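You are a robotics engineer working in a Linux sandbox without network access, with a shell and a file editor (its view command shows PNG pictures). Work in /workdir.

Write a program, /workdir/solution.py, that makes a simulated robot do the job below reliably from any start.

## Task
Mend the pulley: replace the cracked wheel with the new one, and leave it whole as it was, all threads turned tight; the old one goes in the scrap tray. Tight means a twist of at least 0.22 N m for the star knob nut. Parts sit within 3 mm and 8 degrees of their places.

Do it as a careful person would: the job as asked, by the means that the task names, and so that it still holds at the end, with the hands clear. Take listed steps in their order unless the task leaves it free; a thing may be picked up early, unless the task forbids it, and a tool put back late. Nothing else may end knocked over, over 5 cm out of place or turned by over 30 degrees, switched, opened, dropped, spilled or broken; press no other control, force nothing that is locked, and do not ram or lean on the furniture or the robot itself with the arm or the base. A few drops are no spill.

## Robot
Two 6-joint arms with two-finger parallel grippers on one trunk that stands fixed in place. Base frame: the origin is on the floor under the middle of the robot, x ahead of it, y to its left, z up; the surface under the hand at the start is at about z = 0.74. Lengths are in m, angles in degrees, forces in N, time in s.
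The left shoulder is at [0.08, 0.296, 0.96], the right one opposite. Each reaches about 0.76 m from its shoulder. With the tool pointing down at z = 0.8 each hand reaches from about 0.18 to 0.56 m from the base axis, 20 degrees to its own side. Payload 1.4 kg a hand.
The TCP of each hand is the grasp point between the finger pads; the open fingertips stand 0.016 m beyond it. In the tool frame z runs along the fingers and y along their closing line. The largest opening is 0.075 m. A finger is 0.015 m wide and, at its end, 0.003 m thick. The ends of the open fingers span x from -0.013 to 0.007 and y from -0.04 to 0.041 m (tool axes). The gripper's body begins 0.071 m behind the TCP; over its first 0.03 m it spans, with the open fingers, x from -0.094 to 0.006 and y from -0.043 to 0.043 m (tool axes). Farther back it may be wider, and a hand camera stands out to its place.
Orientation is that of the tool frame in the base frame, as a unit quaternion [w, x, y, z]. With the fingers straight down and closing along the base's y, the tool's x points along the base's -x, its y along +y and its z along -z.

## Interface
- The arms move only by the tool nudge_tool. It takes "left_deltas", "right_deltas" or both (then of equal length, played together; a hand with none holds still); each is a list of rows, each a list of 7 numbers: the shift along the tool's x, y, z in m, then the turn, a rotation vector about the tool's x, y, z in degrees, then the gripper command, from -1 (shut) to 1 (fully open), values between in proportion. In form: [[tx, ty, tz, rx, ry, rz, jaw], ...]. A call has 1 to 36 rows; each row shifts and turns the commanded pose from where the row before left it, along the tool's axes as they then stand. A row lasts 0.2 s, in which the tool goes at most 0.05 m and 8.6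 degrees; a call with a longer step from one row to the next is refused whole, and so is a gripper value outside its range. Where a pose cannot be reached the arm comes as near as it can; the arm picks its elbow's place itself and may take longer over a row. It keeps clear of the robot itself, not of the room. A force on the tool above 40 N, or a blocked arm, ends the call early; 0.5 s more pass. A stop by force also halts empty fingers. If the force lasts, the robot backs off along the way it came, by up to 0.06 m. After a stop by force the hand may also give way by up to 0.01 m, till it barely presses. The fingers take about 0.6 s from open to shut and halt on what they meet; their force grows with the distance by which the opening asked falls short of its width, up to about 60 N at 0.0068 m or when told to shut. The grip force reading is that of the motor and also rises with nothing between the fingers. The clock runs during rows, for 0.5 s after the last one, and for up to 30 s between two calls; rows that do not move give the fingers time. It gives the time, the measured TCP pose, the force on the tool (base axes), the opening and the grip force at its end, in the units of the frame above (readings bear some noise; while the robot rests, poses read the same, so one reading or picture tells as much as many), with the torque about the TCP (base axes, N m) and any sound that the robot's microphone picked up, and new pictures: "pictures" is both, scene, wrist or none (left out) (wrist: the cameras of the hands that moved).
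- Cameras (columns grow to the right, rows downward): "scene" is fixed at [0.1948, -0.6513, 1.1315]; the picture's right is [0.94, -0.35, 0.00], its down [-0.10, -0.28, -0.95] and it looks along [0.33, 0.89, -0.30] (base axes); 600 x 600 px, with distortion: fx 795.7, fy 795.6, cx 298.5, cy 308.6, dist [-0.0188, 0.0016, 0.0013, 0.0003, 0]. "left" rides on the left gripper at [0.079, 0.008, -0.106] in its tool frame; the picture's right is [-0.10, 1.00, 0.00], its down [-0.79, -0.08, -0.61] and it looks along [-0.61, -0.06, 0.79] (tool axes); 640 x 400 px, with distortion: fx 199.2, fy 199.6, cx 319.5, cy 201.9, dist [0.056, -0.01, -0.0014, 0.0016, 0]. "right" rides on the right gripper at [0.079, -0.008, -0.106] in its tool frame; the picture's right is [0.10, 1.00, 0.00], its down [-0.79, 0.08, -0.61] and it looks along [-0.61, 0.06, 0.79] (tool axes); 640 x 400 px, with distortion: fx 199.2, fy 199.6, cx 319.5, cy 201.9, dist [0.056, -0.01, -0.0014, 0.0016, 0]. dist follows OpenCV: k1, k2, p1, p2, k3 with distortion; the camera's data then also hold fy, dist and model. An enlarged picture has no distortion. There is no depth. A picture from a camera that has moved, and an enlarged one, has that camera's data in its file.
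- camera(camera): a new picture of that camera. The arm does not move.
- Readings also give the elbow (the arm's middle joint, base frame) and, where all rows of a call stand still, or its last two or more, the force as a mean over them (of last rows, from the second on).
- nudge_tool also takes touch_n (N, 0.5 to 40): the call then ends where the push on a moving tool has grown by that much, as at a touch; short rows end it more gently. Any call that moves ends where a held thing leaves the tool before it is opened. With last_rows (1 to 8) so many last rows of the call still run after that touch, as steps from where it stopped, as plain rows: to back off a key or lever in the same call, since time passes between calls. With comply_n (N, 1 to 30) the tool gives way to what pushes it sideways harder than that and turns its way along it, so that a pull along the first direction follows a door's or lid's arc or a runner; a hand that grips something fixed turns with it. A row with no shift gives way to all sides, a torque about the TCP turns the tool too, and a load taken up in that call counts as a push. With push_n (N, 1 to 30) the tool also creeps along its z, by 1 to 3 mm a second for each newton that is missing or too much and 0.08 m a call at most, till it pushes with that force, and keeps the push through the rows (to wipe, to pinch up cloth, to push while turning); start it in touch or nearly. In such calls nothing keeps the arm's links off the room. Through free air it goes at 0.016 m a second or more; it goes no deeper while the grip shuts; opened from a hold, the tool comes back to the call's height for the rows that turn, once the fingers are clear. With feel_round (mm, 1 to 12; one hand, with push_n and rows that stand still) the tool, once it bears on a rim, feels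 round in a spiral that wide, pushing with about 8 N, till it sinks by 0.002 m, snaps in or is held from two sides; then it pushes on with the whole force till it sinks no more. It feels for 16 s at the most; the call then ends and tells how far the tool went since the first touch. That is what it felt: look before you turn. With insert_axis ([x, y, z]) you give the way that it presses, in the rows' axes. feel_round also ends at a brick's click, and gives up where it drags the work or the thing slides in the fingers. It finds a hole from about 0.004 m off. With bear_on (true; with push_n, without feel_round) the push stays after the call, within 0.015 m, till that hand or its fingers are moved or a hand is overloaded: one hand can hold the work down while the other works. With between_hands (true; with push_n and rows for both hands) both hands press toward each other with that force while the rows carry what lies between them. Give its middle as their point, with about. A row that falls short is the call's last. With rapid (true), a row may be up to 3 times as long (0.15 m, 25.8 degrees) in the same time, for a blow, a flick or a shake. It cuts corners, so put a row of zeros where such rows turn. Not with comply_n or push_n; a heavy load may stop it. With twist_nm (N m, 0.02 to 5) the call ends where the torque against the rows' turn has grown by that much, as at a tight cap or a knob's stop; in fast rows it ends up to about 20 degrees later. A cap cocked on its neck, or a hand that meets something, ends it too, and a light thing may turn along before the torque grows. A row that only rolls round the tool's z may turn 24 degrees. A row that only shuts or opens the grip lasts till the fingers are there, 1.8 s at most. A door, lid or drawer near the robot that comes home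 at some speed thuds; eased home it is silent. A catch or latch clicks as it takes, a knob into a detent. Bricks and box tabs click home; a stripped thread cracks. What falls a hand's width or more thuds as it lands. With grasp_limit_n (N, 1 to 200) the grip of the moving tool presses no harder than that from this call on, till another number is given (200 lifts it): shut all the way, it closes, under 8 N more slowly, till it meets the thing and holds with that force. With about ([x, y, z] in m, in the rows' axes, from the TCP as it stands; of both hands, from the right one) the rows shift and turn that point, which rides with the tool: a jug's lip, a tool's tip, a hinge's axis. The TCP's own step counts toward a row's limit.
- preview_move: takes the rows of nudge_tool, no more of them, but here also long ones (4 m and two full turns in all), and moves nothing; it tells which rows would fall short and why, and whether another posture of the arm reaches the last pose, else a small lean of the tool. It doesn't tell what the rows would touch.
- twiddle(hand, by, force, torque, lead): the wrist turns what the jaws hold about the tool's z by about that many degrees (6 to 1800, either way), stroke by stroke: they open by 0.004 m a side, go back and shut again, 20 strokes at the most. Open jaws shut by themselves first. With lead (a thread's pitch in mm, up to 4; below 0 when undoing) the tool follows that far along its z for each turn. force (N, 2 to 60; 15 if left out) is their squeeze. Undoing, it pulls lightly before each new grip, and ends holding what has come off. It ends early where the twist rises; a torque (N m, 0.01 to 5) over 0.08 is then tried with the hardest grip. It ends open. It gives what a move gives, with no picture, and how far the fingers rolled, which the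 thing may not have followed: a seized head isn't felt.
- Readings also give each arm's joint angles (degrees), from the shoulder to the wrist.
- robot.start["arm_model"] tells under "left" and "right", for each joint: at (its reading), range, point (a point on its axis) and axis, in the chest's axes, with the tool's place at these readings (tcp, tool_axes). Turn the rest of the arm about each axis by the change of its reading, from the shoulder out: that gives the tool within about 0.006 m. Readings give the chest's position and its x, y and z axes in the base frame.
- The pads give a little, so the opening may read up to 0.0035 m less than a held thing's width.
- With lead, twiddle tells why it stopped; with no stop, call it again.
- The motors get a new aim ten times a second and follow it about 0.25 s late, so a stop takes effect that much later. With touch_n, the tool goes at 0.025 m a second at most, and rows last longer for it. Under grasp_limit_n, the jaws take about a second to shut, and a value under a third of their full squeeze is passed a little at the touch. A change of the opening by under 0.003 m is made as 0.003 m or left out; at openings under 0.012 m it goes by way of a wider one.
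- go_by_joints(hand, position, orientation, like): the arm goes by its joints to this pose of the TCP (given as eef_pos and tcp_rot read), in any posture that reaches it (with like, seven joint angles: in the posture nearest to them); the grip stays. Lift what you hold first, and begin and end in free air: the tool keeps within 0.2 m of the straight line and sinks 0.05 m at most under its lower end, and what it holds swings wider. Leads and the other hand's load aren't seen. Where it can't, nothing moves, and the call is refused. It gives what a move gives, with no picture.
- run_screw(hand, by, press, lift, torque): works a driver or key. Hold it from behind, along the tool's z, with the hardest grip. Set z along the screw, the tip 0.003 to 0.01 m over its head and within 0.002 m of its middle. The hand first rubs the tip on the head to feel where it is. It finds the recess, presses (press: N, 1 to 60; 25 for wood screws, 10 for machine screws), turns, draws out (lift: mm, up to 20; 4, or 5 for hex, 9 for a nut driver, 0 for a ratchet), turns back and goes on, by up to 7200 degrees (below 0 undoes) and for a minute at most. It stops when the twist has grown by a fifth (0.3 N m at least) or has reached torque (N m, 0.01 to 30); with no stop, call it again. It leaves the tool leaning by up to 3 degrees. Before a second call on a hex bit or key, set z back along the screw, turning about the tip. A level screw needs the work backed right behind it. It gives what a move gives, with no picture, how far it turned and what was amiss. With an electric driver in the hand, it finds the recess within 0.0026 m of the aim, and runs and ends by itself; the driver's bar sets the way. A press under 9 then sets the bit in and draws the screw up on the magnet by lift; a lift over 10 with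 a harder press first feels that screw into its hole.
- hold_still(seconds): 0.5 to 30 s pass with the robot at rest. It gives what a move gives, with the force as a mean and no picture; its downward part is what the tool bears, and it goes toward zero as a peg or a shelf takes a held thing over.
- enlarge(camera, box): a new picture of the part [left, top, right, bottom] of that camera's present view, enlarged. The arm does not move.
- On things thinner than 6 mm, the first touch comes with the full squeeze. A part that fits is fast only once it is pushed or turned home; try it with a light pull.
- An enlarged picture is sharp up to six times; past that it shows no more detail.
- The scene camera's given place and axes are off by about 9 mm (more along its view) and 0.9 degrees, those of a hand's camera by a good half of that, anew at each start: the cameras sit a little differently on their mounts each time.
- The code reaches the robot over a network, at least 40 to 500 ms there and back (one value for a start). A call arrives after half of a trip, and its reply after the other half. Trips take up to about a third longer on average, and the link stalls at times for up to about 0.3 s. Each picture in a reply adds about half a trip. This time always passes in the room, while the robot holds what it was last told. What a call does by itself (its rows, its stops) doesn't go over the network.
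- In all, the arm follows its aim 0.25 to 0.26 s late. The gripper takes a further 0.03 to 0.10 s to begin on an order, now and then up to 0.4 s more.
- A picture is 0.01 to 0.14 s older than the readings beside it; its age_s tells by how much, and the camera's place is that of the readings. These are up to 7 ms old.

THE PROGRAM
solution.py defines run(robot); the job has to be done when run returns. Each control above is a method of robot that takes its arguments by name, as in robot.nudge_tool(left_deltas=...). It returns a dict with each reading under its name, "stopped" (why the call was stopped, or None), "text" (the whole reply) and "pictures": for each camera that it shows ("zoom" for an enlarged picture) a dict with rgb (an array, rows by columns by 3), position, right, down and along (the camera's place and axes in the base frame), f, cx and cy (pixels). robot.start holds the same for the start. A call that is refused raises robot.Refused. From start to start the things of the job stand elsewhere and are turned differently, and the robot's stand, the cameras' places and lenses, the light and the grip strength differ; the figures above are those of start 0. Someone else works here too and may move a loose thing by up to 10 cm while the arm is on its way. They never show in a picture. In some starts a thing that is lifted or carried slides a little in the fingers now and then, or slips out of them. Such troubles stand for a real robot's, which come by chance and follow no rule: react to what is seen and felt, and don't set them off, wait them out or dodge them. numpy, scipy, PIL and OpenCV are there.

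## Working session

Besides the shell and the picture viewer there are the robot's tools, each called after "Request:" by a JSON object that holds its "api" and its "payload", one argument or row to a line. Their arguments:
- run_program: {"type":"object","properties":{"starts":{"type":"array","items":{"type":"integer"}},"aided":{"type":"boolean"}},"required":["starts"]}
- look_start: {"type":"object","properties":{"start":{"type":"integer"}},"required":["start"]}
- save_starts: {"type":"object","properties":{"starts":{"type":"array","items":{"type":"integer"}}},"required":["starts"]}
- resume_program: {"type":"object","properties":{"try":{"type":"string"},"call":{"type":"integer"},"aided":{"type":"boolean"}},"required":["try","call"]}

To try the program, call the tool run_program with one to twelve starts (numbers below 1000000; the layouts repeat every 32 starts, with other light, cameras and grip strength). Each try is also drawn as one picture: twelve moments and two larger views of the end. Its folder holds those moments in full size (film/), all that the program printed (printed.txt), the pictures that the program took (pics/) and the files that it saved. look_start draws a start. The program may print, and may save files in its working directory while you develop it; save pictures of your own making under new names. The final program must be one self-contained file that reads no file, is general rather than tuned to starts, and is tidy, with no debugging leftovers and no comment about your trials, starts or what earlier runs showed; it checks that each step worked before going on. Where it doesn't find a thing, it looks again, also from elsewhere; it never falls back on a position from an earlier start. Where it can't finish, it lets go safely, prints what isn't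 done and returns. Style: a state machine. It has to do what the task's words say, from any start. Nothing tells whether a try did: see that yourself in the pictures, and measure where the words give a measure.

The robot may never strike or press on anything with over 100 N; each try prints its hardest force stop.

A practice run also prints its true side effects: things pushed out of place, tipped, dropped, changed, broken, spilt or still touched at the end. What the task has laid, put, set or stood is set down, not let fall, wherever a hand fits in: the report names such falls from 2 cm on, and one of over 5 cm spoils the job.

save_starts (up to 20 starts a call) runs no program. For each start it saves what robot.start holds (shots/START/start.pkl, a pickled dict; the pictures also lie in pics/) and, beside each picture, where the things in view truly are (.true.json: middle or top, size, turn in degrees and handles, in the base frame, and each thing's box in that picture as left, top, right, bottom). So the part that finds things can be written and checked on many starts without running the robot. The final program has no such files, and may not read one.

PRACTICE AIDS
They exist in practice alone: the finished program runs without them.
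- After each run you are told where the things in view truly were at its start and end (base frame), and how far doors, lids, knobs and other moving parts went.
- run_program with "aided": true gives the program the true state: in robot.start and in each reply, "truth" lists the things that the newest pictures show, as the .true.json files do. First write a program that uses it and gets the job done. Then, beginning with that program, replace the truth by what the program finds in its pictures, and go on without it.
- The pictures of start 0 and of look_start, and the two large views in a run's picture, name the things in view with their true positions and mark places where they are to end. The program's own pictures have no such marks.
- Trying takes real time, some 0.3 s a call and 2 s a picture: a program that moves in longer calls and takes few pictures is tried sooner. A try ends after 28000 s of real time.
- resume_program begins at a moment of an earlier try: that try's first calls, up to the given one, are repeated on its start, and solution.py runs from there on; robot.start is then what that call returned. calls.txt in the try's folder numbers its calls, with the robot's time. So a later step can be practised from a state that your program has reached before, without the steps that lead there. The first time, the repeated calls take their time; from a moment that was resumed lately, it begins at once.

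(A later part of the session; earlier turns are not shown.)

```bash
        others = self.obstacles([thing]) + [(self.on_rails(), self.cover.slabs[-1], RAIL_TOP)]
        return np.min([slab.distance(apply(inverse(T), points)) for T, slab, _ in others], axis=0)

    def free_spot(self, thing, near, arms):
        """A pose on the bare board that all these arms reach, as close as can be to a point."""
        xs, ys = np.meshgrid(np.arange(BOARD_X[0] + thing.radius + 16, 100, 10), np.arange(-330, 331, 10))
        spots = np.c_[xs.ravel(), ys.ravel(), np.zeros(xs.size)]
        spots = spots[self.room_at(spots, thing) > thing.radius + 24]
        costs = np.linalg.norm(spots[:, :2] - near[:2], axis=1) + 2 * np.maximum(spots[:, 0] + 60, 0)
        tried = []
        for spot in spots[np.argsort(costs)]:
            if all(norm(spot - other) > 25 for other in tried):
                tried.append(spot)
                if all(self.best_way(arm, thing, pose(spot), 26)[0] > 6 for arm in arms):
                    return pose(spot)
        raise Trouble("there is no room for the %s" % thing.name)

    def pick(self, arm, thing, merit, tool):
        """Take a thing in the fingers with the tool at this pose, and lift it clear."""
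        log('pick', thing.name, arm.side, 'merit %.1f heading %.0f tilt %.0f' % (merit, heading_of(tool), tilt_of(tool)))
        if merit < 0:
            raise Trouble("the %s cannot be reached" % thing.name)
        middle, yaw, flat, on_block = thing.middle, yaw_of(thing.pose), lean_of(thing.pose) < 5, thing in self.stack
        spread = RESTING if flat else spread_of(1.5, 0.3, 2.0, 3.0)

        def grip(above=0.0):
            turned = wrap(yaw_of(thing.pose) - yaw, 180) if thing is self.cover else 0.0
            return shifted(swung(tool, middle, turned), thing.middle - middle + above * UP)
        if arm.jaw != self.opening_for(thing):
            arm.set_jaw(self.opening_for(thing))
        over = thing.top - apply(tool, hand_points(arm.jaw))[:, 2].min()
        self.glide(arm, grip(over + 22))
        self.expect(arm, thing, spread, closely=False)
        arm.home_in(grip(over + 3), 1.5, 3.0, 2.0)
        self.expect(arm, thing, spread)
        arm.home_in(grip(), 1.2, 1.5, 0.8)
        log('   at', difference(arm.tool, grip()), 'F', arm.force)
        self.close_on(arm, thing, picture=True)
        self.note_grip(arm, spread_of(2.0, 0.1, 1.5, 3.0) if flat else LOOSE)
        if not arm.rise_to(arm.tool[2, 3] + (STUD_TOP + 4 - thing.place[2] if on_block else 8)):
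            raise Trouble("the %s does not lift" % thing.name)

    def note_grip(self, arm, spread):
        """See how the load sits in the fingers while it still rests where it lay."""
        thing, resting = arm.load, arm.load.pose
        self.look(arm, thing.middle, min(2.5, 115 / thing.radius))
        fit = self.fit_things([thing], resting, spread)
        log('   gripped %.2f' % fit.support, difference(fit.pose, resting))
        thing.pose = fit.pose if fit.support > 0.5 else resting
        thing.grip = inverse(arm.tool) @ thing.pose

    def close_on(self, arm, thing, **options):
        arm.set_jaw(0, **options)
        log('   gap %.1f' % arm.gap)
        if not thing.width - 5 < arm.gap < thing.width + 2.5:
            arm.set_jaw(self.opening_for(thing))
            thing.lost = True
            raise Trouble("the fingers missed the %s" % thing.name)
        thing.grip, arm.load = inverse(arm.tool) @ thing.pose, thing
        thing.grip[1, 3] -= apply(thing.grip, (0, 0, thing.waist))[1]
        if thing in self.stack:
            self.stack.remove(thing)

    def let_go(self, arm):
        thing, arm.load = arm.load, None
        thing.grip = None
        arm.set_jaw(self.opening_for(thing))

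    def holding_at(self, arm, T, heading=None):
        """The tool's pose that puts its load at T. An upright, round load is turned to suit a heading."""
        tool = T @ inverse(arm.load.grip)
        if heading is None or arm.load is self.cover:
            return tool
        return swung(tool, T[:3, 3], wrap(heading - heading_of(tool)))

    def press_down(self, arm, goal, heading):
        """Lower the load until it bears on something. Tells how high above the goal that is."""
        for _ in range(16):
            tool = self.holding_at(arm, goal, heading)
            above = arm.tool[2, 3] - tool[2, 3]
            if arm.force[2] > PRESSING or arm.strain[2] < -14 or (above < 0.3 and arm.force[2] > 2) or above < -3:
                break
            step = arm.correction(tool)
            step[2] = -np.clip(above + 1.5, 3, 8)
            arm.gently(step)
            log('   down', arm.load.place, 'F', arm.force, 'strain', arm.strain[:3])
        return arm.load.place[2] - goal[2, 3]

    def lay_down(self, arm, goal, heading=None):
        """Put the load down at a pose and take the hand up."""
        thing = arm.load
        self.glide(arm, self.holding_at(arm, goal, heading))
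        self.watch_load(arm, closely=False)
        arm.home_in(self.holding_at(arm, shifted(goal, 9 * UP), heading), 2.5, 4.0, 3.0)
        if self.press_down(arm, goal, heading) > 6:
            raise Trouble("something is in the way of the %s" % thing.name)
        self.let_go(arm)
        arm.rise_to(thing.top + 30)

    def set_down(self, arm, goal):
        """Put the load down upright, and see that it stands there."""
        thing = arm.load
        self.lay_down(arm, goal, self.best_way(arm, thing, goal, tilt_of(arm.tool))[1])
        thing.pose = upright((*thing.place[:2], goal[2, 3]), yaw_of(thing.pose))
        self.expect(arm, thing, closely=False)

    def line_up(self, arm, heading):
        """Hold the load just over the tip of its stud."""
        self.glide(arm, self.holding_at(arm, self.mounted(arm.load, STUD_TOP + 12), heading))
        for height, aside in ((STUD_TOP + 7, 2.0), (STUD_TOP + 3, 1.0)):
            self.watch_load(arm, closely=aside < 2)
            self.fit_block()
            arm.home_in(self.holding_at(arm, self.mounted(arm.load, height), heading), aside, 2.0, 2.0)

    def feel_on(self, arm, heading, seat):
        """Lower the load along its stud. Where it is held up, see how far it is off, and feel about for the hole."""
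        trials = [(0, 0), (1.2, 0), (-1.2, 0), (0, 1.0), (0, -1.0), (2.2, 0), (-2.2, 0)]
        aside = np.zeros(3)
        for _ in range(12):
            above = self.press_down(arm, shifted(self.mounted(arm.load, seat), aside), heading)
            if above < 1.5 and seat < STUD_TOP - 5:
                return True
            self.watch_load(arm)
            self.fit_block()
            miss = difference(self.mounted(arm.load, seat), arm.load.pose)[:3] + aside
            log('   held up %.1f' % above, 'miss', miss, 'aside', aside)
            if miss[2] > -1.2:
                return True
            if norm(miss[:2]) < 0.7:
                if not trials:
                    break
                aside = turn([0, 0, heading]) @ (*trials.pop(0), 0)
            step = arm.correction(self.holding_at(arm, shifted(self.mounted(arm.load, seat), aside), heading))
            step[2] = 2.0
            arm.gently(step)
        return False

    def slip_on(self, arm):
        """Put the load on the block, down to its seat, and see that it sits there."""
        thing = arm.load
        _, heading = self.best_way(arm, thing, self.mounted(thing), tilt_of(arm.tool))
        for _ in range(2):
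            self.line_up(arm, heading)
            if self.feel_on(arm, heading, thing.seat):
                break
        else:
            raise Trouble("the %s does not go on" % thing.name)
        self.let_go(arm)
        thing.pose = self.mounted(thing)
        self.stack.append(thing)
        arm.rise_to(STUD_TOP + 28)
        self.expect(arm, thing, ON_STUD)
        log('   seated', difference(thing.pose, self.mounted(thing)))
        if not self.seated(thing):
            thing.lost = True
            raise Trouble("the %s does not sit right" % thing.name)
        thing.pose = upright((*thing.place[:2], thing.seat), yaw_of(thing.pose))

    def seated(self, thing):
        miss = difference(thing.pose, self.mounted(thing))
        return thing in self.stack and norm(miss[:2]) < 2.5 and abs(miss[2]) < 2.0 and lean_of(thing.pose) < 5
EOF
cat > src/g_more.py <<'EOF'


# ----------------------------------------------------------------------------------------------
# Things that were dropped or moved: finding them however they lie, and laying them out again
# ----------------------------------------------------------------------------------------------

class Retrieval(Threads):
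    def attitudes(self, thing, fallen):
        """The ways in which a thing may lie."""
        flat = [turn([0, 0, yaw]) for yaw in np.arange(0, thing.period or 1, 240 / thing.radius)]
        if not fallen or thing is self.tray:
            return flat
        if thing is self.cover:
            leans = [(sign * lean, 0, 0) for sign in (1, -1) for lean in (10, 20, 32)] + [(0, 18, 0), (0, -18, 0)]
            return flat + [R @ turn(lean) for R in flat for lean in leans]
        leans = (18, 42, 66, 90) + (135, 180) * (thing in self.knobs)
        return flat + [turn([0, 0, yaw]) @ turn([0, lean, 0]) for lean in leans for yaw in range(0, 360, 22 + 22 * (lean < 20))]

    def likely_poses(self, thing, around, reach, fallen):
        """The poses within `reach` of a point at which the thing's edges best match those that nothing else explains."""
        others = [other for other in self.things if other.known and other is not thing]
        unseen = [other for other in self.things if other not in others]
        step = max(1.0 if reach < 30 else 2.0, thing.radius / 20)
        axis = np.arange(-reach, reach + 1, step)
        places = np.stack(np.meshgrid(around[0] + axis, around[1] + axis, 0.0), -1).reshape(-1, 3)
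        floors = [self.floor_at(places, unseen, margin) for margin in ((0.0, thing.width / 2) if fallen else (0.0,))]
        places = np.unique(np.vstack([places + floor[:, None] * UP for floor in floors]), axis=0)
        places = places[places[:, 0] < BOARD_X[1] + 40]
        found = []
        for view in reversed(self.views[:2]):
            eye, solids = view.camera[:3, 3], self.solids(view.tool, view.gap, skip=[thing])
            local = apply(inverse(view.camera), places + thing.height * UP)
            shown = view.shows(local, view.project(local))
            here, places = places[shown], places[~shown]
            here = here[unhidden(here + thing.height * UP, eye, solids)]
            if not len(here):
                continue
            centre = here.mean(0)
            explained = visible_edges([(other.pose, slab) for other in others for slab in other.slabs], eye, solids)
            field = edge_field(view, explained, max(0.8, 0.5 * step * view.focal[0] / norm(centre - eye)))
            for R in self.attitudes(thing, fallen):
                T = thing.lying(centre, R)
                own = [(T, slab.planes, 0.3, slab) for slab in thing.solids]
                scores = match_scores(view, field, visible_edges([(T, slab) for slab in thing.slabs], eye, own), here - centre)
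                for _ in range(2):
                    best = here[scores.argmax()]
                    found.append((scores.max() + 0.05 * (R[2, 2] > 0.99), thing.lying(best, R)))
                    scores[np.linalg.norm(here - best, axis=1) < thing.radius] = -1
        chosen = []
        for _, T in sorted(found, key=lambda match: -match[0]):
            if sum(norm(T[:2, 3] - other[:2, 3]) < thing.radius for other in chosen) < (8 if reach < 30 else 3):
                chosen.append(T)
        return chosen[:9]

    def spot(self, thing, around, reach, fallen=True):
        """The best fit of a thing to the pictures of the last look within `reach` of a point, or None."""
        spread = spread_of(3, 4, 8, 8) if fallen else spread_of(3, 0.5, 0.3, 6)
        fits = [self.fit_things([thing], T, spread, rounds=4) for T in self.likely_poses(thing, around, reach, fallen)]
        for fit in fits:
            log('      candidate', thing.name, '%.2f %d' % (fit.support, fit.count), fit.pose[:3, 3], fit.pose[:3, 2])
        fits = [fit for fit in fits if fit.support > 0.55 and fit.count > 30]
        return max(fits, key=lambda fit: fit.support + 0.03 * (lean_of(fit.pose) < 8), default=None)

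    def note_pose(self, thing, T):
        """Take a fitted pose for the thing's own, made level if it lies flat."""
        if thing is self.cover and thing.pose is not None and abs(wrap(yaw_of(T) - yaw_of(thing.pose))) > 90:
            T = T @ upright((0, 0, 0), 180)
        thing.pose, thing.lost = T, False
        floor = self.floor_at(T[None, :3, 3], [thing], 0.0)[0]
        if lean_of(T) < 7 and abs(T[2, 3] - floor) < 4:
            level = self.fit_things([thing], upright((*T[:2, 3], floor), yaw_of(T)), RESTING).pose
            thing.pose = upright((*level[:2, 3], floor), yaw_of(level))

    def is_on_stud(self, thing):
        """Whether the last look shows a part on its stud, at its seat or hung up on the way there."""
        if thing is self.tray or any(other is not thing and other in self.stack and other.seat == thing.seat
                                     and other.stud == thing.stud for other in self.things):
            return False
        heights = {thing.seat} | ({53.0, THREAD_END, STUD_TOP} if thing in self.knobs else {max(thing.seat, COVER_SEAT)})
        spread = spread_of(1.0, 1.0, 1.5, 15.0 if thing in self.knobs else 1.0)
        fit = max((self.fit_things([thing], self.mounted(thing, height), spread) for height in heights),
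                  key=lambda fit: fit.support)
        log('   on stud? %.2f %d' % (fit.support, fit.count), fit.pose[:3, 3], tru(self, thing))
        if fit.support < 0.62 or fit.count < 60 or norm(fit.pose[:2, 3] - self.mounted(thing)[:2, 3]) > 3.5:
            return False
        thing.pose, thing.lost = upright(fit.pose[:3, 3], yaw_of(fit.pose)), False
        self.stack.append(thing)
        return True

    def find(self, thing):
        """Look for a thing on its stud, about where it was, and then all over the board, with either hand."""
        thing.lost = True
        if thing in self.stack:
            self.stack.remove(thing)
        points = [np.array([x, y]) for x, y in ((20, -240), (20, -80), (20, 80), (20, 240), (-130, -150), (-130, 150))]
        if thing.pose is not None:
            points = [thing.place[:2]] + sorted(points, key=lambda point: norm(point - thing.place[:2]))
            if norm(thing.place[:2]) < 110:
                self.overlook(self.use(self.left), self.mounted(thing)[:3, 3], 125)
                self.look(self.left, self.mounted(thing)[:3, 3], min(3.0, 140 / thing.radius))
                if self.is_on_stud(thing):
                    return
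        for point in points:
            arm = self.left if point[1] > -130 else self.right
            for turns in ((0,), (60, -60, 30, -30, 0)) if point is points[0] else ((0,),):
                self.overlook(self.use(arm), point, turns=turns)
                self.look(arm, np.r_[point, 0], 1.7)
                fit = self.spot(thing, point, 130)
                if fit is not None and self.examine(arm, thing, apply(fit.pose, (0, 0, thing.waist))):
                    return
        raise Trouble("the %s is nowhere to be seen" % thing.name)

    def examine(self, arm, thing, point):
        """Look closely, from another side, at what seems to be the thing, and settle how it lies."""
        earlier = self.views
        self.overlook(arm, point, point[2] + 60 + thing.radius, turns=(-50, 50, -25, 25, 0))
        self.look(arm, point, min(3.0, 110 / thing.radius))
        self.views += earlier
        fit = self.spot(thing, point, 16)
        if fit is None or fit.support < 0.6:
            return False
        self.note_pose(thing, fit.pose)
        log('   found', thing.name, '%.2f' % fit.support, thing.place, thing.pose[:3, 2], tru(self, thing))
        return True

    def lies_well(self, thing):
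        """Whether a thing lies where it can be left until it is needed."""
        if thing in self.stack or thing is self.tray:
            return True
        if lean_of(thing.pose) > 5:
            return False
        if thing is self.cover:
            miss = difference(thing.pose, self.on_rails())
            return norm(miss[:2]) < 20 and abs(miss[2]) < 2 and abs(miss[5]) < 15
        in_tray = np.abs(apply(inverse(self.tray.pose), thing.place)[:2]).max() < 50
        return thing.place[2] < TRAY_FLOOR + 1 and (in_tray or self.room_at(thing.place[None], thing)[0] > thing.radius + 12)

    def any_grips(self, arm, thing):
        """(merit, tool pose) of the grips across a thing's waist, however it lies."""
        grips = []
        spins = (90, -90) if thing is self.cover else range(0, 360, 15)
        for R in (thing.pose[:3, :3] @ attitude(spin, tilt) for spin in spins for tilt in range(-180, 180, 8)):
            if R[2, 2] > -0.6 or abs(R[2, 1]) > 0.4:
                continue
            for length in (7.0, 3.0, 0.5):
                tool = pose(thing.middle - R @ pad_point(length), R)
                points = apply(tool, hand_points(self.opening_for(thing)))
                if points[:, 2].min() > self.floor_at(thing.middle[None], self.things)[0] - 0.3:
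                    merit = self.merit(arm, thing, tool, 30.0) - 6 * abs(R[2, 1]) - (length < 3)
                    if merit > 0.5 and points[points[:, 2].argsort()[:1], 2] < thing.middle[2]:
                        grips.append((merit, tool))
                        break
        return grips

    def work_left(self, thing, R, swing):
        """A measure of the work that is left once a thing is let go with the axes R; 0 if it then lies flat."""
        lean = lean_of(R)
        toward = R[:2, 2] @ turn([0, 0, swing])[:2, 0]
        if thing not in self.knobs:
            lean, toward = min(lean, 180 - lean), -abs(toward)
        if lean < (16 if thing in self.knobs else 32):
            return lean / 60
        if thing is not self.cover and (abs(lean - 90) < 13 or thing in self.knobs and 36 < lean < 90):
            return 2 + lean / 90 + toward / math.sin(math.radians(lean))
        return 5 + (180 - lean) / 60 if lean > 160 else np.inf

    def lay_out(self, thing):
        """Pick a thing up as it lies, turn it toward upright as far as one grip allows, and put it on a free spot."""
        plans = []
        for arm in (self.left, self.right):
            if arm is self.right and (thing is self.cover or plans):
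                break
            grips = self.any_grips(arm, thing)
            if not grips:
                continue
            spot = (self.on_rails() if thing is self.cover else self.free_spot(thing, thing.place, [arm]))[:3, 3]
            swing = self.swing_to(arm, spot)
            for heading in [-90.0] if thing is self.cover else swing + np.arange(-90, 91, 30):
                for tilt in range(-36, 53, 4):
                    ease = self.merit(arm, thing, reaching(spot + thing.waist * UP, min(thing.waist, 7), heading, tilt), 30.0)
                    for merit, tool in grips if ease > 2 else []:
                        R = attitude(heading, tilt) @ tool[:3, :3].T @ thing.pose[:3, :3]
                        cost = self.work_left(thing, R, swing) + 0.5 / merit + 0.5 / ease
                        plans.append((cost, arm, merit, tool, spot, R))
        if not plans:
            raise Trouble("the %s cannot be gripped where it lies" % thing.name)
        cost, arm, merit, tool, spot, R = min(plans, key=lambda plan: plan[0])
        log('lay out', thing.name, 'cost %.2f' % cost, 'lean %.0f -> %.0f' % (lean_of(thing.pose), lean_of(R)), spot)
        self.pick(self.use(arm), thing, merit, tool)
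        self.lay_down(arm, thing.lying(spot, R))
        thing.lost = True
        if thing is self.cover:
            thing.pose = self.on_rails()

    def retrieve(self, thing):
        """Find a thing if it is lost, and see to it that it lies well."""
        for _ in range(5):
            if thing.lost:
                self.find(thing)
            if self.lies_well(thing):
                return
            self.lay_out(thing)
        raise Trouble("the %s does not come to lie flat" % thing.name)
EOF
python3 - <<'EOF'
def sub(p,a,b):
    s=open(p).read(); assert a in s,(p,a); open(p,'w').write(s.replace(a,b))
def between(p,a,b,new):
    s=open(p).read(); i=s.index(a); j=s.index(b,i) if b else len(s); open(p,'w').write(s[:i]+new+s[j:])
sub('src/c_vision.py','def fit_fingers','''def held_fixed(spread, way):
    """The spread with next to no freedom left along one way."""
    free = np.eye(6) - 0.99 * np.outer(way, way)
    return free @ spread @ free


def fit_fingers''')
p='src/g_knobs.py'
sub(p,"point = self.mounted(knob, STUD_TOP + 3)[:3, 3]\n        swing, plans = self.swing_to(arm, point), []","swing, plans = self.swing_to(arm, self.mounted(knob)[:3, 3]), []")
sub(p,'''arm.ease(reaching(point + (0, 0, up), swing + side * sweep / 2, tilt))
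                           for side in (-1, 0, 1) for up in (0, 15))''','''arm.ease(self.gripping(knob, self.mounted(knob, height), swing + side * sweep / 2, tilt))
                           for side in (-1, 0, 1) for height in (THREAD_END, STUD_TOP + 14))''')
sub(p,'''            self.glide(arm, reaching(knob.place + (0, 0, knob.height + 15), heading, tilt))
            self.sight(arm, knob, ON_THREAD + spread_of(0, 0, 0, 15))
            arm.home_in(reaching(knob.place + (0, 0, knob.height + 2), heading, tilt), 1.5, 3.0, 3.0)''','''            self.glide(arm, shifted(self.gripping(knob, knob.pose, heading, tilt), 32 * UP))
            self.expect(arm, knob, ON_THREAD + spread_of(0, 0, 0, 15))
            arm.home_in(shifted(self.gripping(knob, knob.pose, heading, tilt), 19 * UP), 1.5, 3.0, 3.0)''')
sub(p,"tool = reaching(knob.place + (0, 0, knob.tips), heading, tilt)","tool = self.gripping(knob, knob.pose, heading, tilt)")
sub(p,"self.expect(arm, knob, ON_THREAD)\n        arm.home_in(reaching(knob.place + (0, 0, knob.tips), heading, tilt),","self.expect(arm, knob, ON_THREAD, closely=False)\n        arm.home_in(self.gripping(knob, knob.pose, heading, tilt),")
sub(p,"self.fit_things(arm, [self.base","self.fit_things([self.base")
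sub(p,"0, 0, 0], least=3)","0, 0, 0], least=2)")
p='src/h_job.py'
sub(p,'class Job(Threads)','class Job(Retrieval)')
between(p,'    def survey','    def meet_board','''    def survey(self):
        self.assume_whole()
        self.meet_board(self.right)
        for point in ((0, -80), (10, -220)):
            self.overlook(self.right, point)
            self.look(self.right, (*point, 0), 1.7)
        for thing in (self.tray, self.new_wheel):
            fit = self.spot(thing, (10, -220), 150, fallen=False)
            if fit is not None:
                self.note_pose(thing, fit.pose)
        self.meet_board(self.left)
        for point in ((-20, 60), (20, 0)):
            self.overlook(self.left, point)
            self.look(self.left, (0, 0, 20), 2.0)
        self.assume_whole(max((0, 180), key=self.wheels_match))
        self.fit_block()
        for thing in (self.tray, self.new_wheel):
            if not thing.known:
                self.find(thing)
        return State.KNOBS_OFF

''')
sub(p,"self.fit_things(self.left, wheels,","self.fit_things(wheels,")
between(p,'    def strip','    def in_tray','''    def strip(self):
        for thing in (*self.washers, self.cover, self.spacers[0]):
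            if thing in self.stack:
                self.move(self.left, thing, self.rest_for(thing, PARTS_ROW, self.left))
        return State.SCRAP

    def rest_for(self, thing, near, arm):
        return self.on_rails() if thing is self.cover else self.free_spot(thing, near, [arm])

    def take(self, arm, thing, goal):
        self.pick(self.use(arm), thing, *self.plan_grip(arm, thing, goal))

    def move(self, arm, thing, goal):
        self.take(arm, thing, goal)
        self.set_down(arm, goal)

    def hand_over(self, thing, giver, taker):
        """Lay a thing on the board where both arms reach it."""
        self.move(giver, thing, self.free_spot(thing, thing.place, [giver, taker]))

''')
between(p,'    def scrap(','    def rebuild','''    def scrap(self):
        wheel = self.old_wheel
        if not self.scrapped():
            arm = self.left if self.plan_grip(self.left, wheel, self.in_tray())[0] > 3 else self.right
            if arm is self.right and (wheel in self.stack or self.plan_grip(arm, wheel, self.in_tray())[0] < 2):
                self.hand_over(wheel, self.left, self.right)
            self.take(arm, wheel, self.in_tray())
            _, heading = self.best_way(arm, wheel, self.in_tray(), tilt_of(arm.tool))
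            self.glide(arm, self.holding_at(arm, shifted(self.in_tray(), 36 * UP), heading))
            self.expect(arm, self.tray)
            self.set_down(arm, self.in_tray())
        return State.REBUILD

    def fetch(self, thing):
        """Get a part into the left hand."""
        if thing.place[1] < -60 and self.plan_grip(self.left, thing, self.mounted(thing))[0] < 3:
            self.hand_over(thing, self.right, self.left)
        self.take(self.left, thing, self.mounted(thing))

''')
between(p,'    def inspect','    def give_up','''    def inspect(self):
        self.overlook(self.use(self.left), self.base.place, 130)
        for knob in self.knobs:
            self.expect(self.left, knob, ON_THREAD)
            if not self.seated(knob):
                self.tight.remove(knob)
                return State.KNOBS_ON
        self.overlook(self.use(self.right), self.tray.place)
        self.expect(self.right, self.tray, closely=False)
        self.expect(self.right, self.old_wheel)
        if not self.scrapped():
            return State.SCRAP
        self.park(self.right)
        print("The pulley is mended, its knobs are tight and the cracked wheel lies in the scrap tray.")
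        return State.DONE

    def recover(self):
        if self.step is State.SURVEY:
            return State.SURVEY
        for arm in (self.left, self.right):
            if not arm.parked:
                self.back_off(arm)
        for thing in sorted(self.things[2:], key=lambda thing: thing is not self.tray):
            self.retrieve(thing)
        return State.SCRAP if self.step is State.INSPECT else self.step

    def back_off(self, arm):
        """Get a hand empty and above everything."""
        thing = arm.load
        if thing in self.knobs and norm(thing.place - self.mounted(thing, THREAD_END - 1.5)[:3, 3]) < 4.5:
            if not self.comes_free(arm, arm.tool[2, 3]):
                self.leave_on_stud(arm, thing.place[2])
        if arm.load is not None:
            self.set_down(arm, self.rest_for(thing, thing.place, arm))
        arm.rise_to(STUD_TOP + 50)

''')
p='src/y_debug.py'
between(p,'def overlay','def save_state','''def overlay(b, arm, name, things=None, k=1):
    ims = []
    things = [t for t in (things or b.things) if t.pose is not None]
    for v in b.views[:2]:
        if v.camera is None: continue
        cam = v.camera
        im = cv2.resize(v.rgb, None, fx=k, fy=k, interpolation=cv2.INTER_CUBIC)[:, :, ::-1].copy()
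        for t in things:
            e = visible_edges([(t.pose, s) for s in t.slabs], cam[:3, 3], b.solids(v.tool, v.gap))
            for u in v.project(apply(inverse(cam), e.at)):
                if abs(u).max() < 5000: im[int(np.clip((u[1]+.5)*k, 0, len(im)-1)), int(np.clip((u[0]+.5)*k, 0, im.shape[1]-1))] = (0, 255, 0) if t is b.board else (255, 255, 0)
        ims.append(cv2.copyMakeBorder(im, 0, 400*k-len(im), 0, 640*k-im.shape[1], 0))
    _N[0] += 1
    if ims: cv2.imwrite('o%03d_%s.png' % (_N[0], name), np.hstack(ims))
''')
sub(p,"'slabs', 'solids', 'chain'","'slabs', 'solids', 'vertices', 'chain'")
sub(p,"b.views.append(v)\n","b.views.append(v)\n        if 'camera' not in w:\n            a = b.right if b.left.parked else b.left\n            v.tool, v.gap, v.camera = a.tool, a.gap, a.camera @ b.creep(v)\n")
between(p,'_fit_things = ','def guarded','''_spot = Retrieval.spot
def _spotted(self, thing, around, reach, fallen=True):
    if self.robot is not None and _weak[0] < 14:
        _weak[0] += 1
        save_state(self, 'spot%d.pkl' % _weak[0]); pickle.dump((thing.name, around, reach, fallen), open('spot%d.args' % _weak[0], 'wb'))
    return _spot(self, thing, around, reach, fallen)
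_weak = [0]
Retrieval.spot = _spotted
''')
sub(p,"c = [(np.array(t['centre']) * 1000 - r.origin - (0, 0, thing.height / 2), t)","c = [(np.array(t['centre']) * 1000 - r.origin - (0, 0, thing.height / 2) * np.array(t['tilt'] < 10), t)")
EOF
sed -i 's/cam=arm.camera/cam=v.camera/; s/b.solids(arm,arm.tool/b.solids(v.tool,v.gap/' off.py
cat > t24.py <<'EOF'
exec(open('/workdir/off.py').read())
import time
b=load_state(None,'/workdir/runs/020_start3/over.pkl');b.tray.pose=b.new_wheel.pose=None
for th in (b.tray,b.new_wheel):
    t=time.time();f=b.spot(th,(20,-220),150,False);print(time.time()-t);b.note_pose(th,f.pose);print(th.place,yaw_of(th.pose))
b=load_state(None,'/workdir/runs/023_start18/st007_STRIP.pkl')
for th in (b.cover,b.knobs[0],b.washers[0]):
    print(th.name,th.place);th.lost=True
    t=time.time();f=b.spot(th,b.cover.place,130);print(time.time()-t);th.lost=False
EOF
python3 t24.py
```

```text
      candidate scrap tray 0.80 252 [   7.25 -289.16   -0.15] [-0.   -0.01  1.  ]
      candidate scrap tray 0.79 252 [   7.3  -289.18   -0.17] [-0.   -0.01  1.  ]
      candidate scrap tray 0.81 252 [   7.26 -289.17   -0.16] [-0.   -0.01  1.  ]
      candidate scrap tray 0.43 208 [   2.26 -181.66   -0.34] [ 0.   -0.01  1.  ]
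      candidate scrap tray 0.43 208 [   2.3  -181.66   -0.33] [ 0.   -0.01  1.  ]
      candidate scrap tray 0.43 208 [   2.33 -181.66   -0.33] [ 0.   -0.01  1.  ]
      candidate scrap tray 0.52 276 [ 115.12 -299.08   -0.43] [0.01 0.   1.  ]
      candidate scrap tray 0.51 278 [ 115.26 -299.38   -0.56] [0.01 0.   1.  ]
      candidate scrap tray 0.36 234 [143.88 -82.74  -0.32] [0. 0. 1.]
1.4689667224884033
[   7.14 -289.09    0.  ] 0.5519343986320782
      candidate new wheel 0.73 592 [ -20.1  -165.1     0.28] [-0.  0.  1.]
      candidate new wheel 0.13 460 [ -19.29 -273.92    3.81] [ 0. -0.  1.]
      candidate new wheel 0.50 229 [ -77.2  -102.86   19.38] [ 0. -0.  1.]
      candidate new wheel 0.15 285 [-19.44 -73.88   0.09] [ 0. -0.  1.]
1.582155704498291
[ -19.96 -165.25    0.  ] -0.0005161451783599863
cover [44.76 93.17  0.  ]
      candidate cover 0.89 596 [45.86 92.82 -2.  ] [-0.01  0.01  1.  ]
      candidate cover 0.69 536 [170.8   33.18  41.06] [0.53 0.14 0.83]
      candidate cover 0.71 536 [172.15  30.86  42.81] [0.54 0.03 0.84]
      candidate cover 0.70 536 [171.01  32.71  40.92] [0.53 0.14 0.83]
      candidate cover 0.89 596 [45.71 92.84 -1.8 ] [-0.01  0.01  1.  ]
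      candidate cover 0.98 424 [172.09 132.94  45.43] [ 0.53 -0.01  0.85]
      candidate cover 0.89 596 [45.33 92.96 -1.24] [-0.    0.01  1.  ]
      candidate cover 0.81 536 [171.44 133.71  45.85] [ 0.53 -0.01  0.85]
      candidate cover 0.98 424 [169.91 131.36  46.75] [ 0.53 -0.01  0.85]
11.421020984649658
knob 1 [-70.86  99.41   0.  ]
      candidate knob 1 0.89 256 [-70.65  99.36  -0.83] [-0.01 -0.03  1.  ]
      candidate knob 1 0.90 256 [-70.66  99.33  -0.88] [-0.01 -0.03  1.  ]
      candidate knob 1 0.37 216 [91.62 28.66 10.99] [ 0.68 -0.    0.74]
      candidate knob 1 0.88 256 [-71.1   99.73  -0.07] [ 0.01 -0.04  1.  ]
      candidate knob 1 0.52 290 [91.57 72.63 11.36] [ 0.68 -0.    0.73]
      candidate knob 1 0.36 342 [92.47 34.61 35.41] [-0.44 -0.16 -0.88]
      candidate knob 1 0.37 220 [ -6.81 153.91  26.77] [0.   1.   0.06]
      candidate knob 1 0.51 304 [95.34 33.07 17.15] [ 0.7  -0.02  0.72]
      candidate knob 1 0.15 220 [109.2   46.37  27.89] [-0.67  0.   -0.74]
10.824504613876343
washer 1 [-86.83 150.7    0.  ]
      candidate washer 1 0.82 164 [114.9   77.5   12.37] [0.64 0.02 0.77]
      candidate washer 1 0.81 164 [114.26  57.29  12.95] [0.63 0.01 0.77]
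      candidate washer 1 0.83 164 [108.87  55.35  16.82] [ 0.68 -0.02  0.73]
      candidate washer 1 0.74 108 [113.22  42.93  12.89] [0.68 0.   0.73]
      candidate washer 1 1.00 178 [-83.89 150.51 -12.15] [-0.14  0.01  0.99]
      candidate washer 1 0.45 164 [-65.83 120.17  12.56] [0.36 0.9  0.25]
      candidate washer 1 0.62 164 [-18.78 172.68  12.47] [-0.04  0.99  0.13]
      candidate washer 1 0.73 108 [112.3   44.32  13.65] [ 0.68 -0.01  0.73]
      candidate washer 1 0.57 108 [ -5.07 171.85  13.52] [-0.    1.    0.06]
6.557375431060791
```

```bash
cd /workdir && wc -l src/*.py && cat build.sh && cat exp_full.py && cat src/y_debug.py 2>/dev/null || cat y_debug.py
```

```text
   173 src/a_geom.py
   166 src/b_model.py
   239 src/c_vision.py
   299 src/d_arm.py
   185 src/e_bench.py
   310 src/f_hands.py
   134 src/g_knobs.py
   203 src/g_more.py
   205 src/h_job.py
   124 src/y_debug.py
  2038 total
#!/bin/sh
# build.sh EXP : dev build with experiment file
cd /workdir; cat src/[a-h]_*.py src/y_debug.py $1 > solution.py; python3 -m py_compile solution.py
@guarded
def run(robot):
    b=Job(Counted(robot)); _B[0]=b
    b.run(); log('END',b.robot.n,'calls cpu',time.process_time())


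import pickle, time
np.set_printoptions(precision=2, suppress=True, linewidth=170)
_LOG = open('log.txt', 'w')
_N = [0]
def log(*a):
    print(*a, file=_LOG); _LOG.flush()
    if a and a[0] in ('==', '!!TROUBLE') and _B[0] is not None and _B[0].robot is not None:
        _N[0] += 1; b = _B[0]
        save_state(b, 'st%03d_%s.pkl' % (_N[0], a[1] if a[0] == '==' else 'trouble'))
        if a[0] != '==':
            import traceback; print(''.join(traceback.format_exc().splitlines(True)[-9:]), file=_LOG)
            try: overlay(b, getattr(b, _B[1]), 'trouble')
            except Exception: pass
def tru(b, thing):
    r = b.robot
    if r is None or not getattr(r, 'truth', None): return ''
    key = {'cracked wheel': 'cracked', 'new wheel': 'new wh', 'scrap tray': 'scrap tray'}.get(thing.name, thing.name.split()[0])
    c = [(np.array(t['centre']) * 1000 - r.origin - (0, 0, thing.height / 2) * np.array(t['tilt'] < 10), t) for t in r.truth if 'centre' in t and key in t['name']]
    if not c: return 'TRUE -'
    p, t = min(c, key=lambda c: norm(c[0] - thing.place) if thing.pose is not None else 0)
    return 'TRUE %s t%.0f' % (np.round(p, 1), t['tilt'])
def overlay(b, arm, name, things=None, k=1):
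    ims = []
    things = [t for t in (things or b.things) if t.pose is not None]
    for v in b.views[:2]:
        if v.camera is None: continue
        cam = v.camera
        im = cv2.resize(v.rgb, None, fx=k, fy=k, interpolation=cv2.INTER_CUBIC)[:, :, ::-1].copy()
        for t in things:
            e = visible_edges([(t.pose, s) for s in t.slabs], cam[:3, 3], b.solids(v.tool, v.gap))
            for u in v.project(apply(inverse(cam), e.at)):
                if abs(u).max() < 5000: im[int(np.clip((u[1]+.5)*k, 0, len(im)-1)), int(np.clip((u[0]+.5)*k, 0, im.shape[1]-1))] = (0, 255, 0) if t is b.board else (255, 255, 0)
        ims.append(cv2.copyMakeBorder(im, 0, 400*k-len(im), 0, 640*k-im.shape[1], 0))
    _N[0] += 1
    if ims: cv2.imwrite('o%03d_%s.png' % (_N[0], name), np.hstack(ims))
def save_state(b, name='state.pkl'):
    log('STATE', name, 'call', getattr(b.robot, 'n', None), 't %.0f cpu %.0f' % (getattr(b.robot, 'time', 0), time.process_time()))
    r = b.robot; b.robot = b.left.robot = b.right.robot = None
    rep = b.left.reply, b.right.reply
    b.left.reply = b.right.reply = None
    import copy
    def plain(o):
        return {k: v for k, v in o.__dict__.items() if k not in ('slabs', 'solids', 'vertices', 'chain', 'load', 'robot', 'reply', 'fresh')}
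    d = dict(step=b.step.name, tight=[t.name for t in b.tight], truth=getattr(r, 'truth', None), origin=getattr(r, 'origin', None), stack=[t.name for t in b.stack], things=[plain(t) for t in b.things], arms=[dict(plain(a), load=a.load and a.load.name) for a in (b.left, b.right)],
             chains=[a.chain.__dict__ for a in (b.left, b.right)], views=[{k: v for k, v in w.__dict__.items() if k != 'image'} for w in b.views])
    pickle.dump(d, open(name, 'wb'))
    b.robot = b.left.robot = b.right.robot = r
    b.left.reply, b.right.reply = rep
def load_state(robot, path):
    d = pickle.load(open(path, 'rb'))
    start = pickle.load(open('/workdir/shots/0/start.pkl', 'rb'))
    class Fake: pass
    f = Fake(); f.start = start
    b = top_class()(f); b.robot = robot
    for t, s in zip(b.things, d['things']):
        for k in ('pose', 'grip', 'lost'): setattr(t, k, s.get(k))
    b.step = State[d.get('step', 'SURVEY')]; b.tight = [t for t in b.things if t.name in d.get('tight', [])]
    b.true, b.origin = d.get('truth'), d.get('origin')
    if robot is not None and b.origin is not None: robot.origin = b.origin
    b.stack = [t for n in d['stack'] for t in b.things if t.name == n]
    for a, s, c in zip((b.left, b.right), d['arms'], d['chains']):
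        a.__dict__.update(s); a.robot = robot; a.chain.__dict__.update(c)
        a.load = next((t for t in b.things if t.name == s['load']), None)
    b.views = []
    for w in d['views']:
        v = View.__new__(View); v.__dict__.update(w); v.image = cv2.GaussianBlur(v.rgb.astype(np.float32), (0, 0), 0.7); b.views.append(v)
        if 'camera' not in w:
            a = b.right if b.left.parked else b.left
            v.tool, v.gap, v.camera = a.tool, a.gap, a.camera @ b.creep(v)
    return b
def top_class():
    return Job
class Counted:
    def __init__(self, robot, n=0):
        self.r, self.n, self.start, self.Refused = robot, n, robot.start, robot.Refused
        self.truth, self.origin, self.time = None, None, 0
        self.note(robot.start)
    def note(self, out):
        t = out.get('truth')
        self.time = out.get('time', self.time)
        if t:
            self.truth = t.get('things', []) if isinstance(t, dict) else t
            for x in self.truth:
                if 'board' in x['name'] and self.origin is None: self.origin = np.array(x['centre']) * 1000 - (45, 0, 0)
    def __getattr__(self, name):
        def call(**k):
            out = getattr(self.r, name)(**k); self.n += 1; self.note(out)
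            if out.get('sound') or (out.get('stopped') and 'torque grew' not in out['stopped']): log('   !! call', self.n, out.get('stopped'), out.get('sound'))
            return out
        return call
def resumed(robot, path, call, state=None):
    b = load_state(Counted(robot, call), path); _B[0] = b
    first = State[state] if state else b.step
    b.survey = lambda: first
    return b
_spot = Retrieval.spot
def _spotted(self, thing, around, reach, fallen=True):
    if self.robot is not None and _weak[0] < 14:
        _weak[0] += 1
        save_state(self, 'spot%d.pkl' % _weak[0]); pickle.dump((thing.name, around, reach, fallen), open('spot%d.args' % _weak[0], 'wb'))
    return _spot(self, thing, around, reach, fallen)
_weak = [0]
Retrieval.spot = _spotted
def guarded(f):
    def run(robot):
        import traceback
        try: f(robot)
        except Exception as e:
            log(traceback.format_exc()); print('EXC', repr(e)[:200])
            b = _B[0]
            save_state(b, 'exc.pkl'); overlay(b, b.left if _B[1] == 'left' else b.right, 'exc')
    return run
_B = [None, 'left']
_look = Bench.look
def _noted(self, arm, *a, **k):
    _B[:] = self, arm.side
    before = arm.tool
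    fit = _look(self, arm, *a, **k)
    d = difference(arm.tool, before)
    if fit.support < 0.7 or norm(d[:3]) > 2: log('   (look %.2f %d' % (fit.support, fit.count), d, ')')
    return fit
Bench.look = _noted
```

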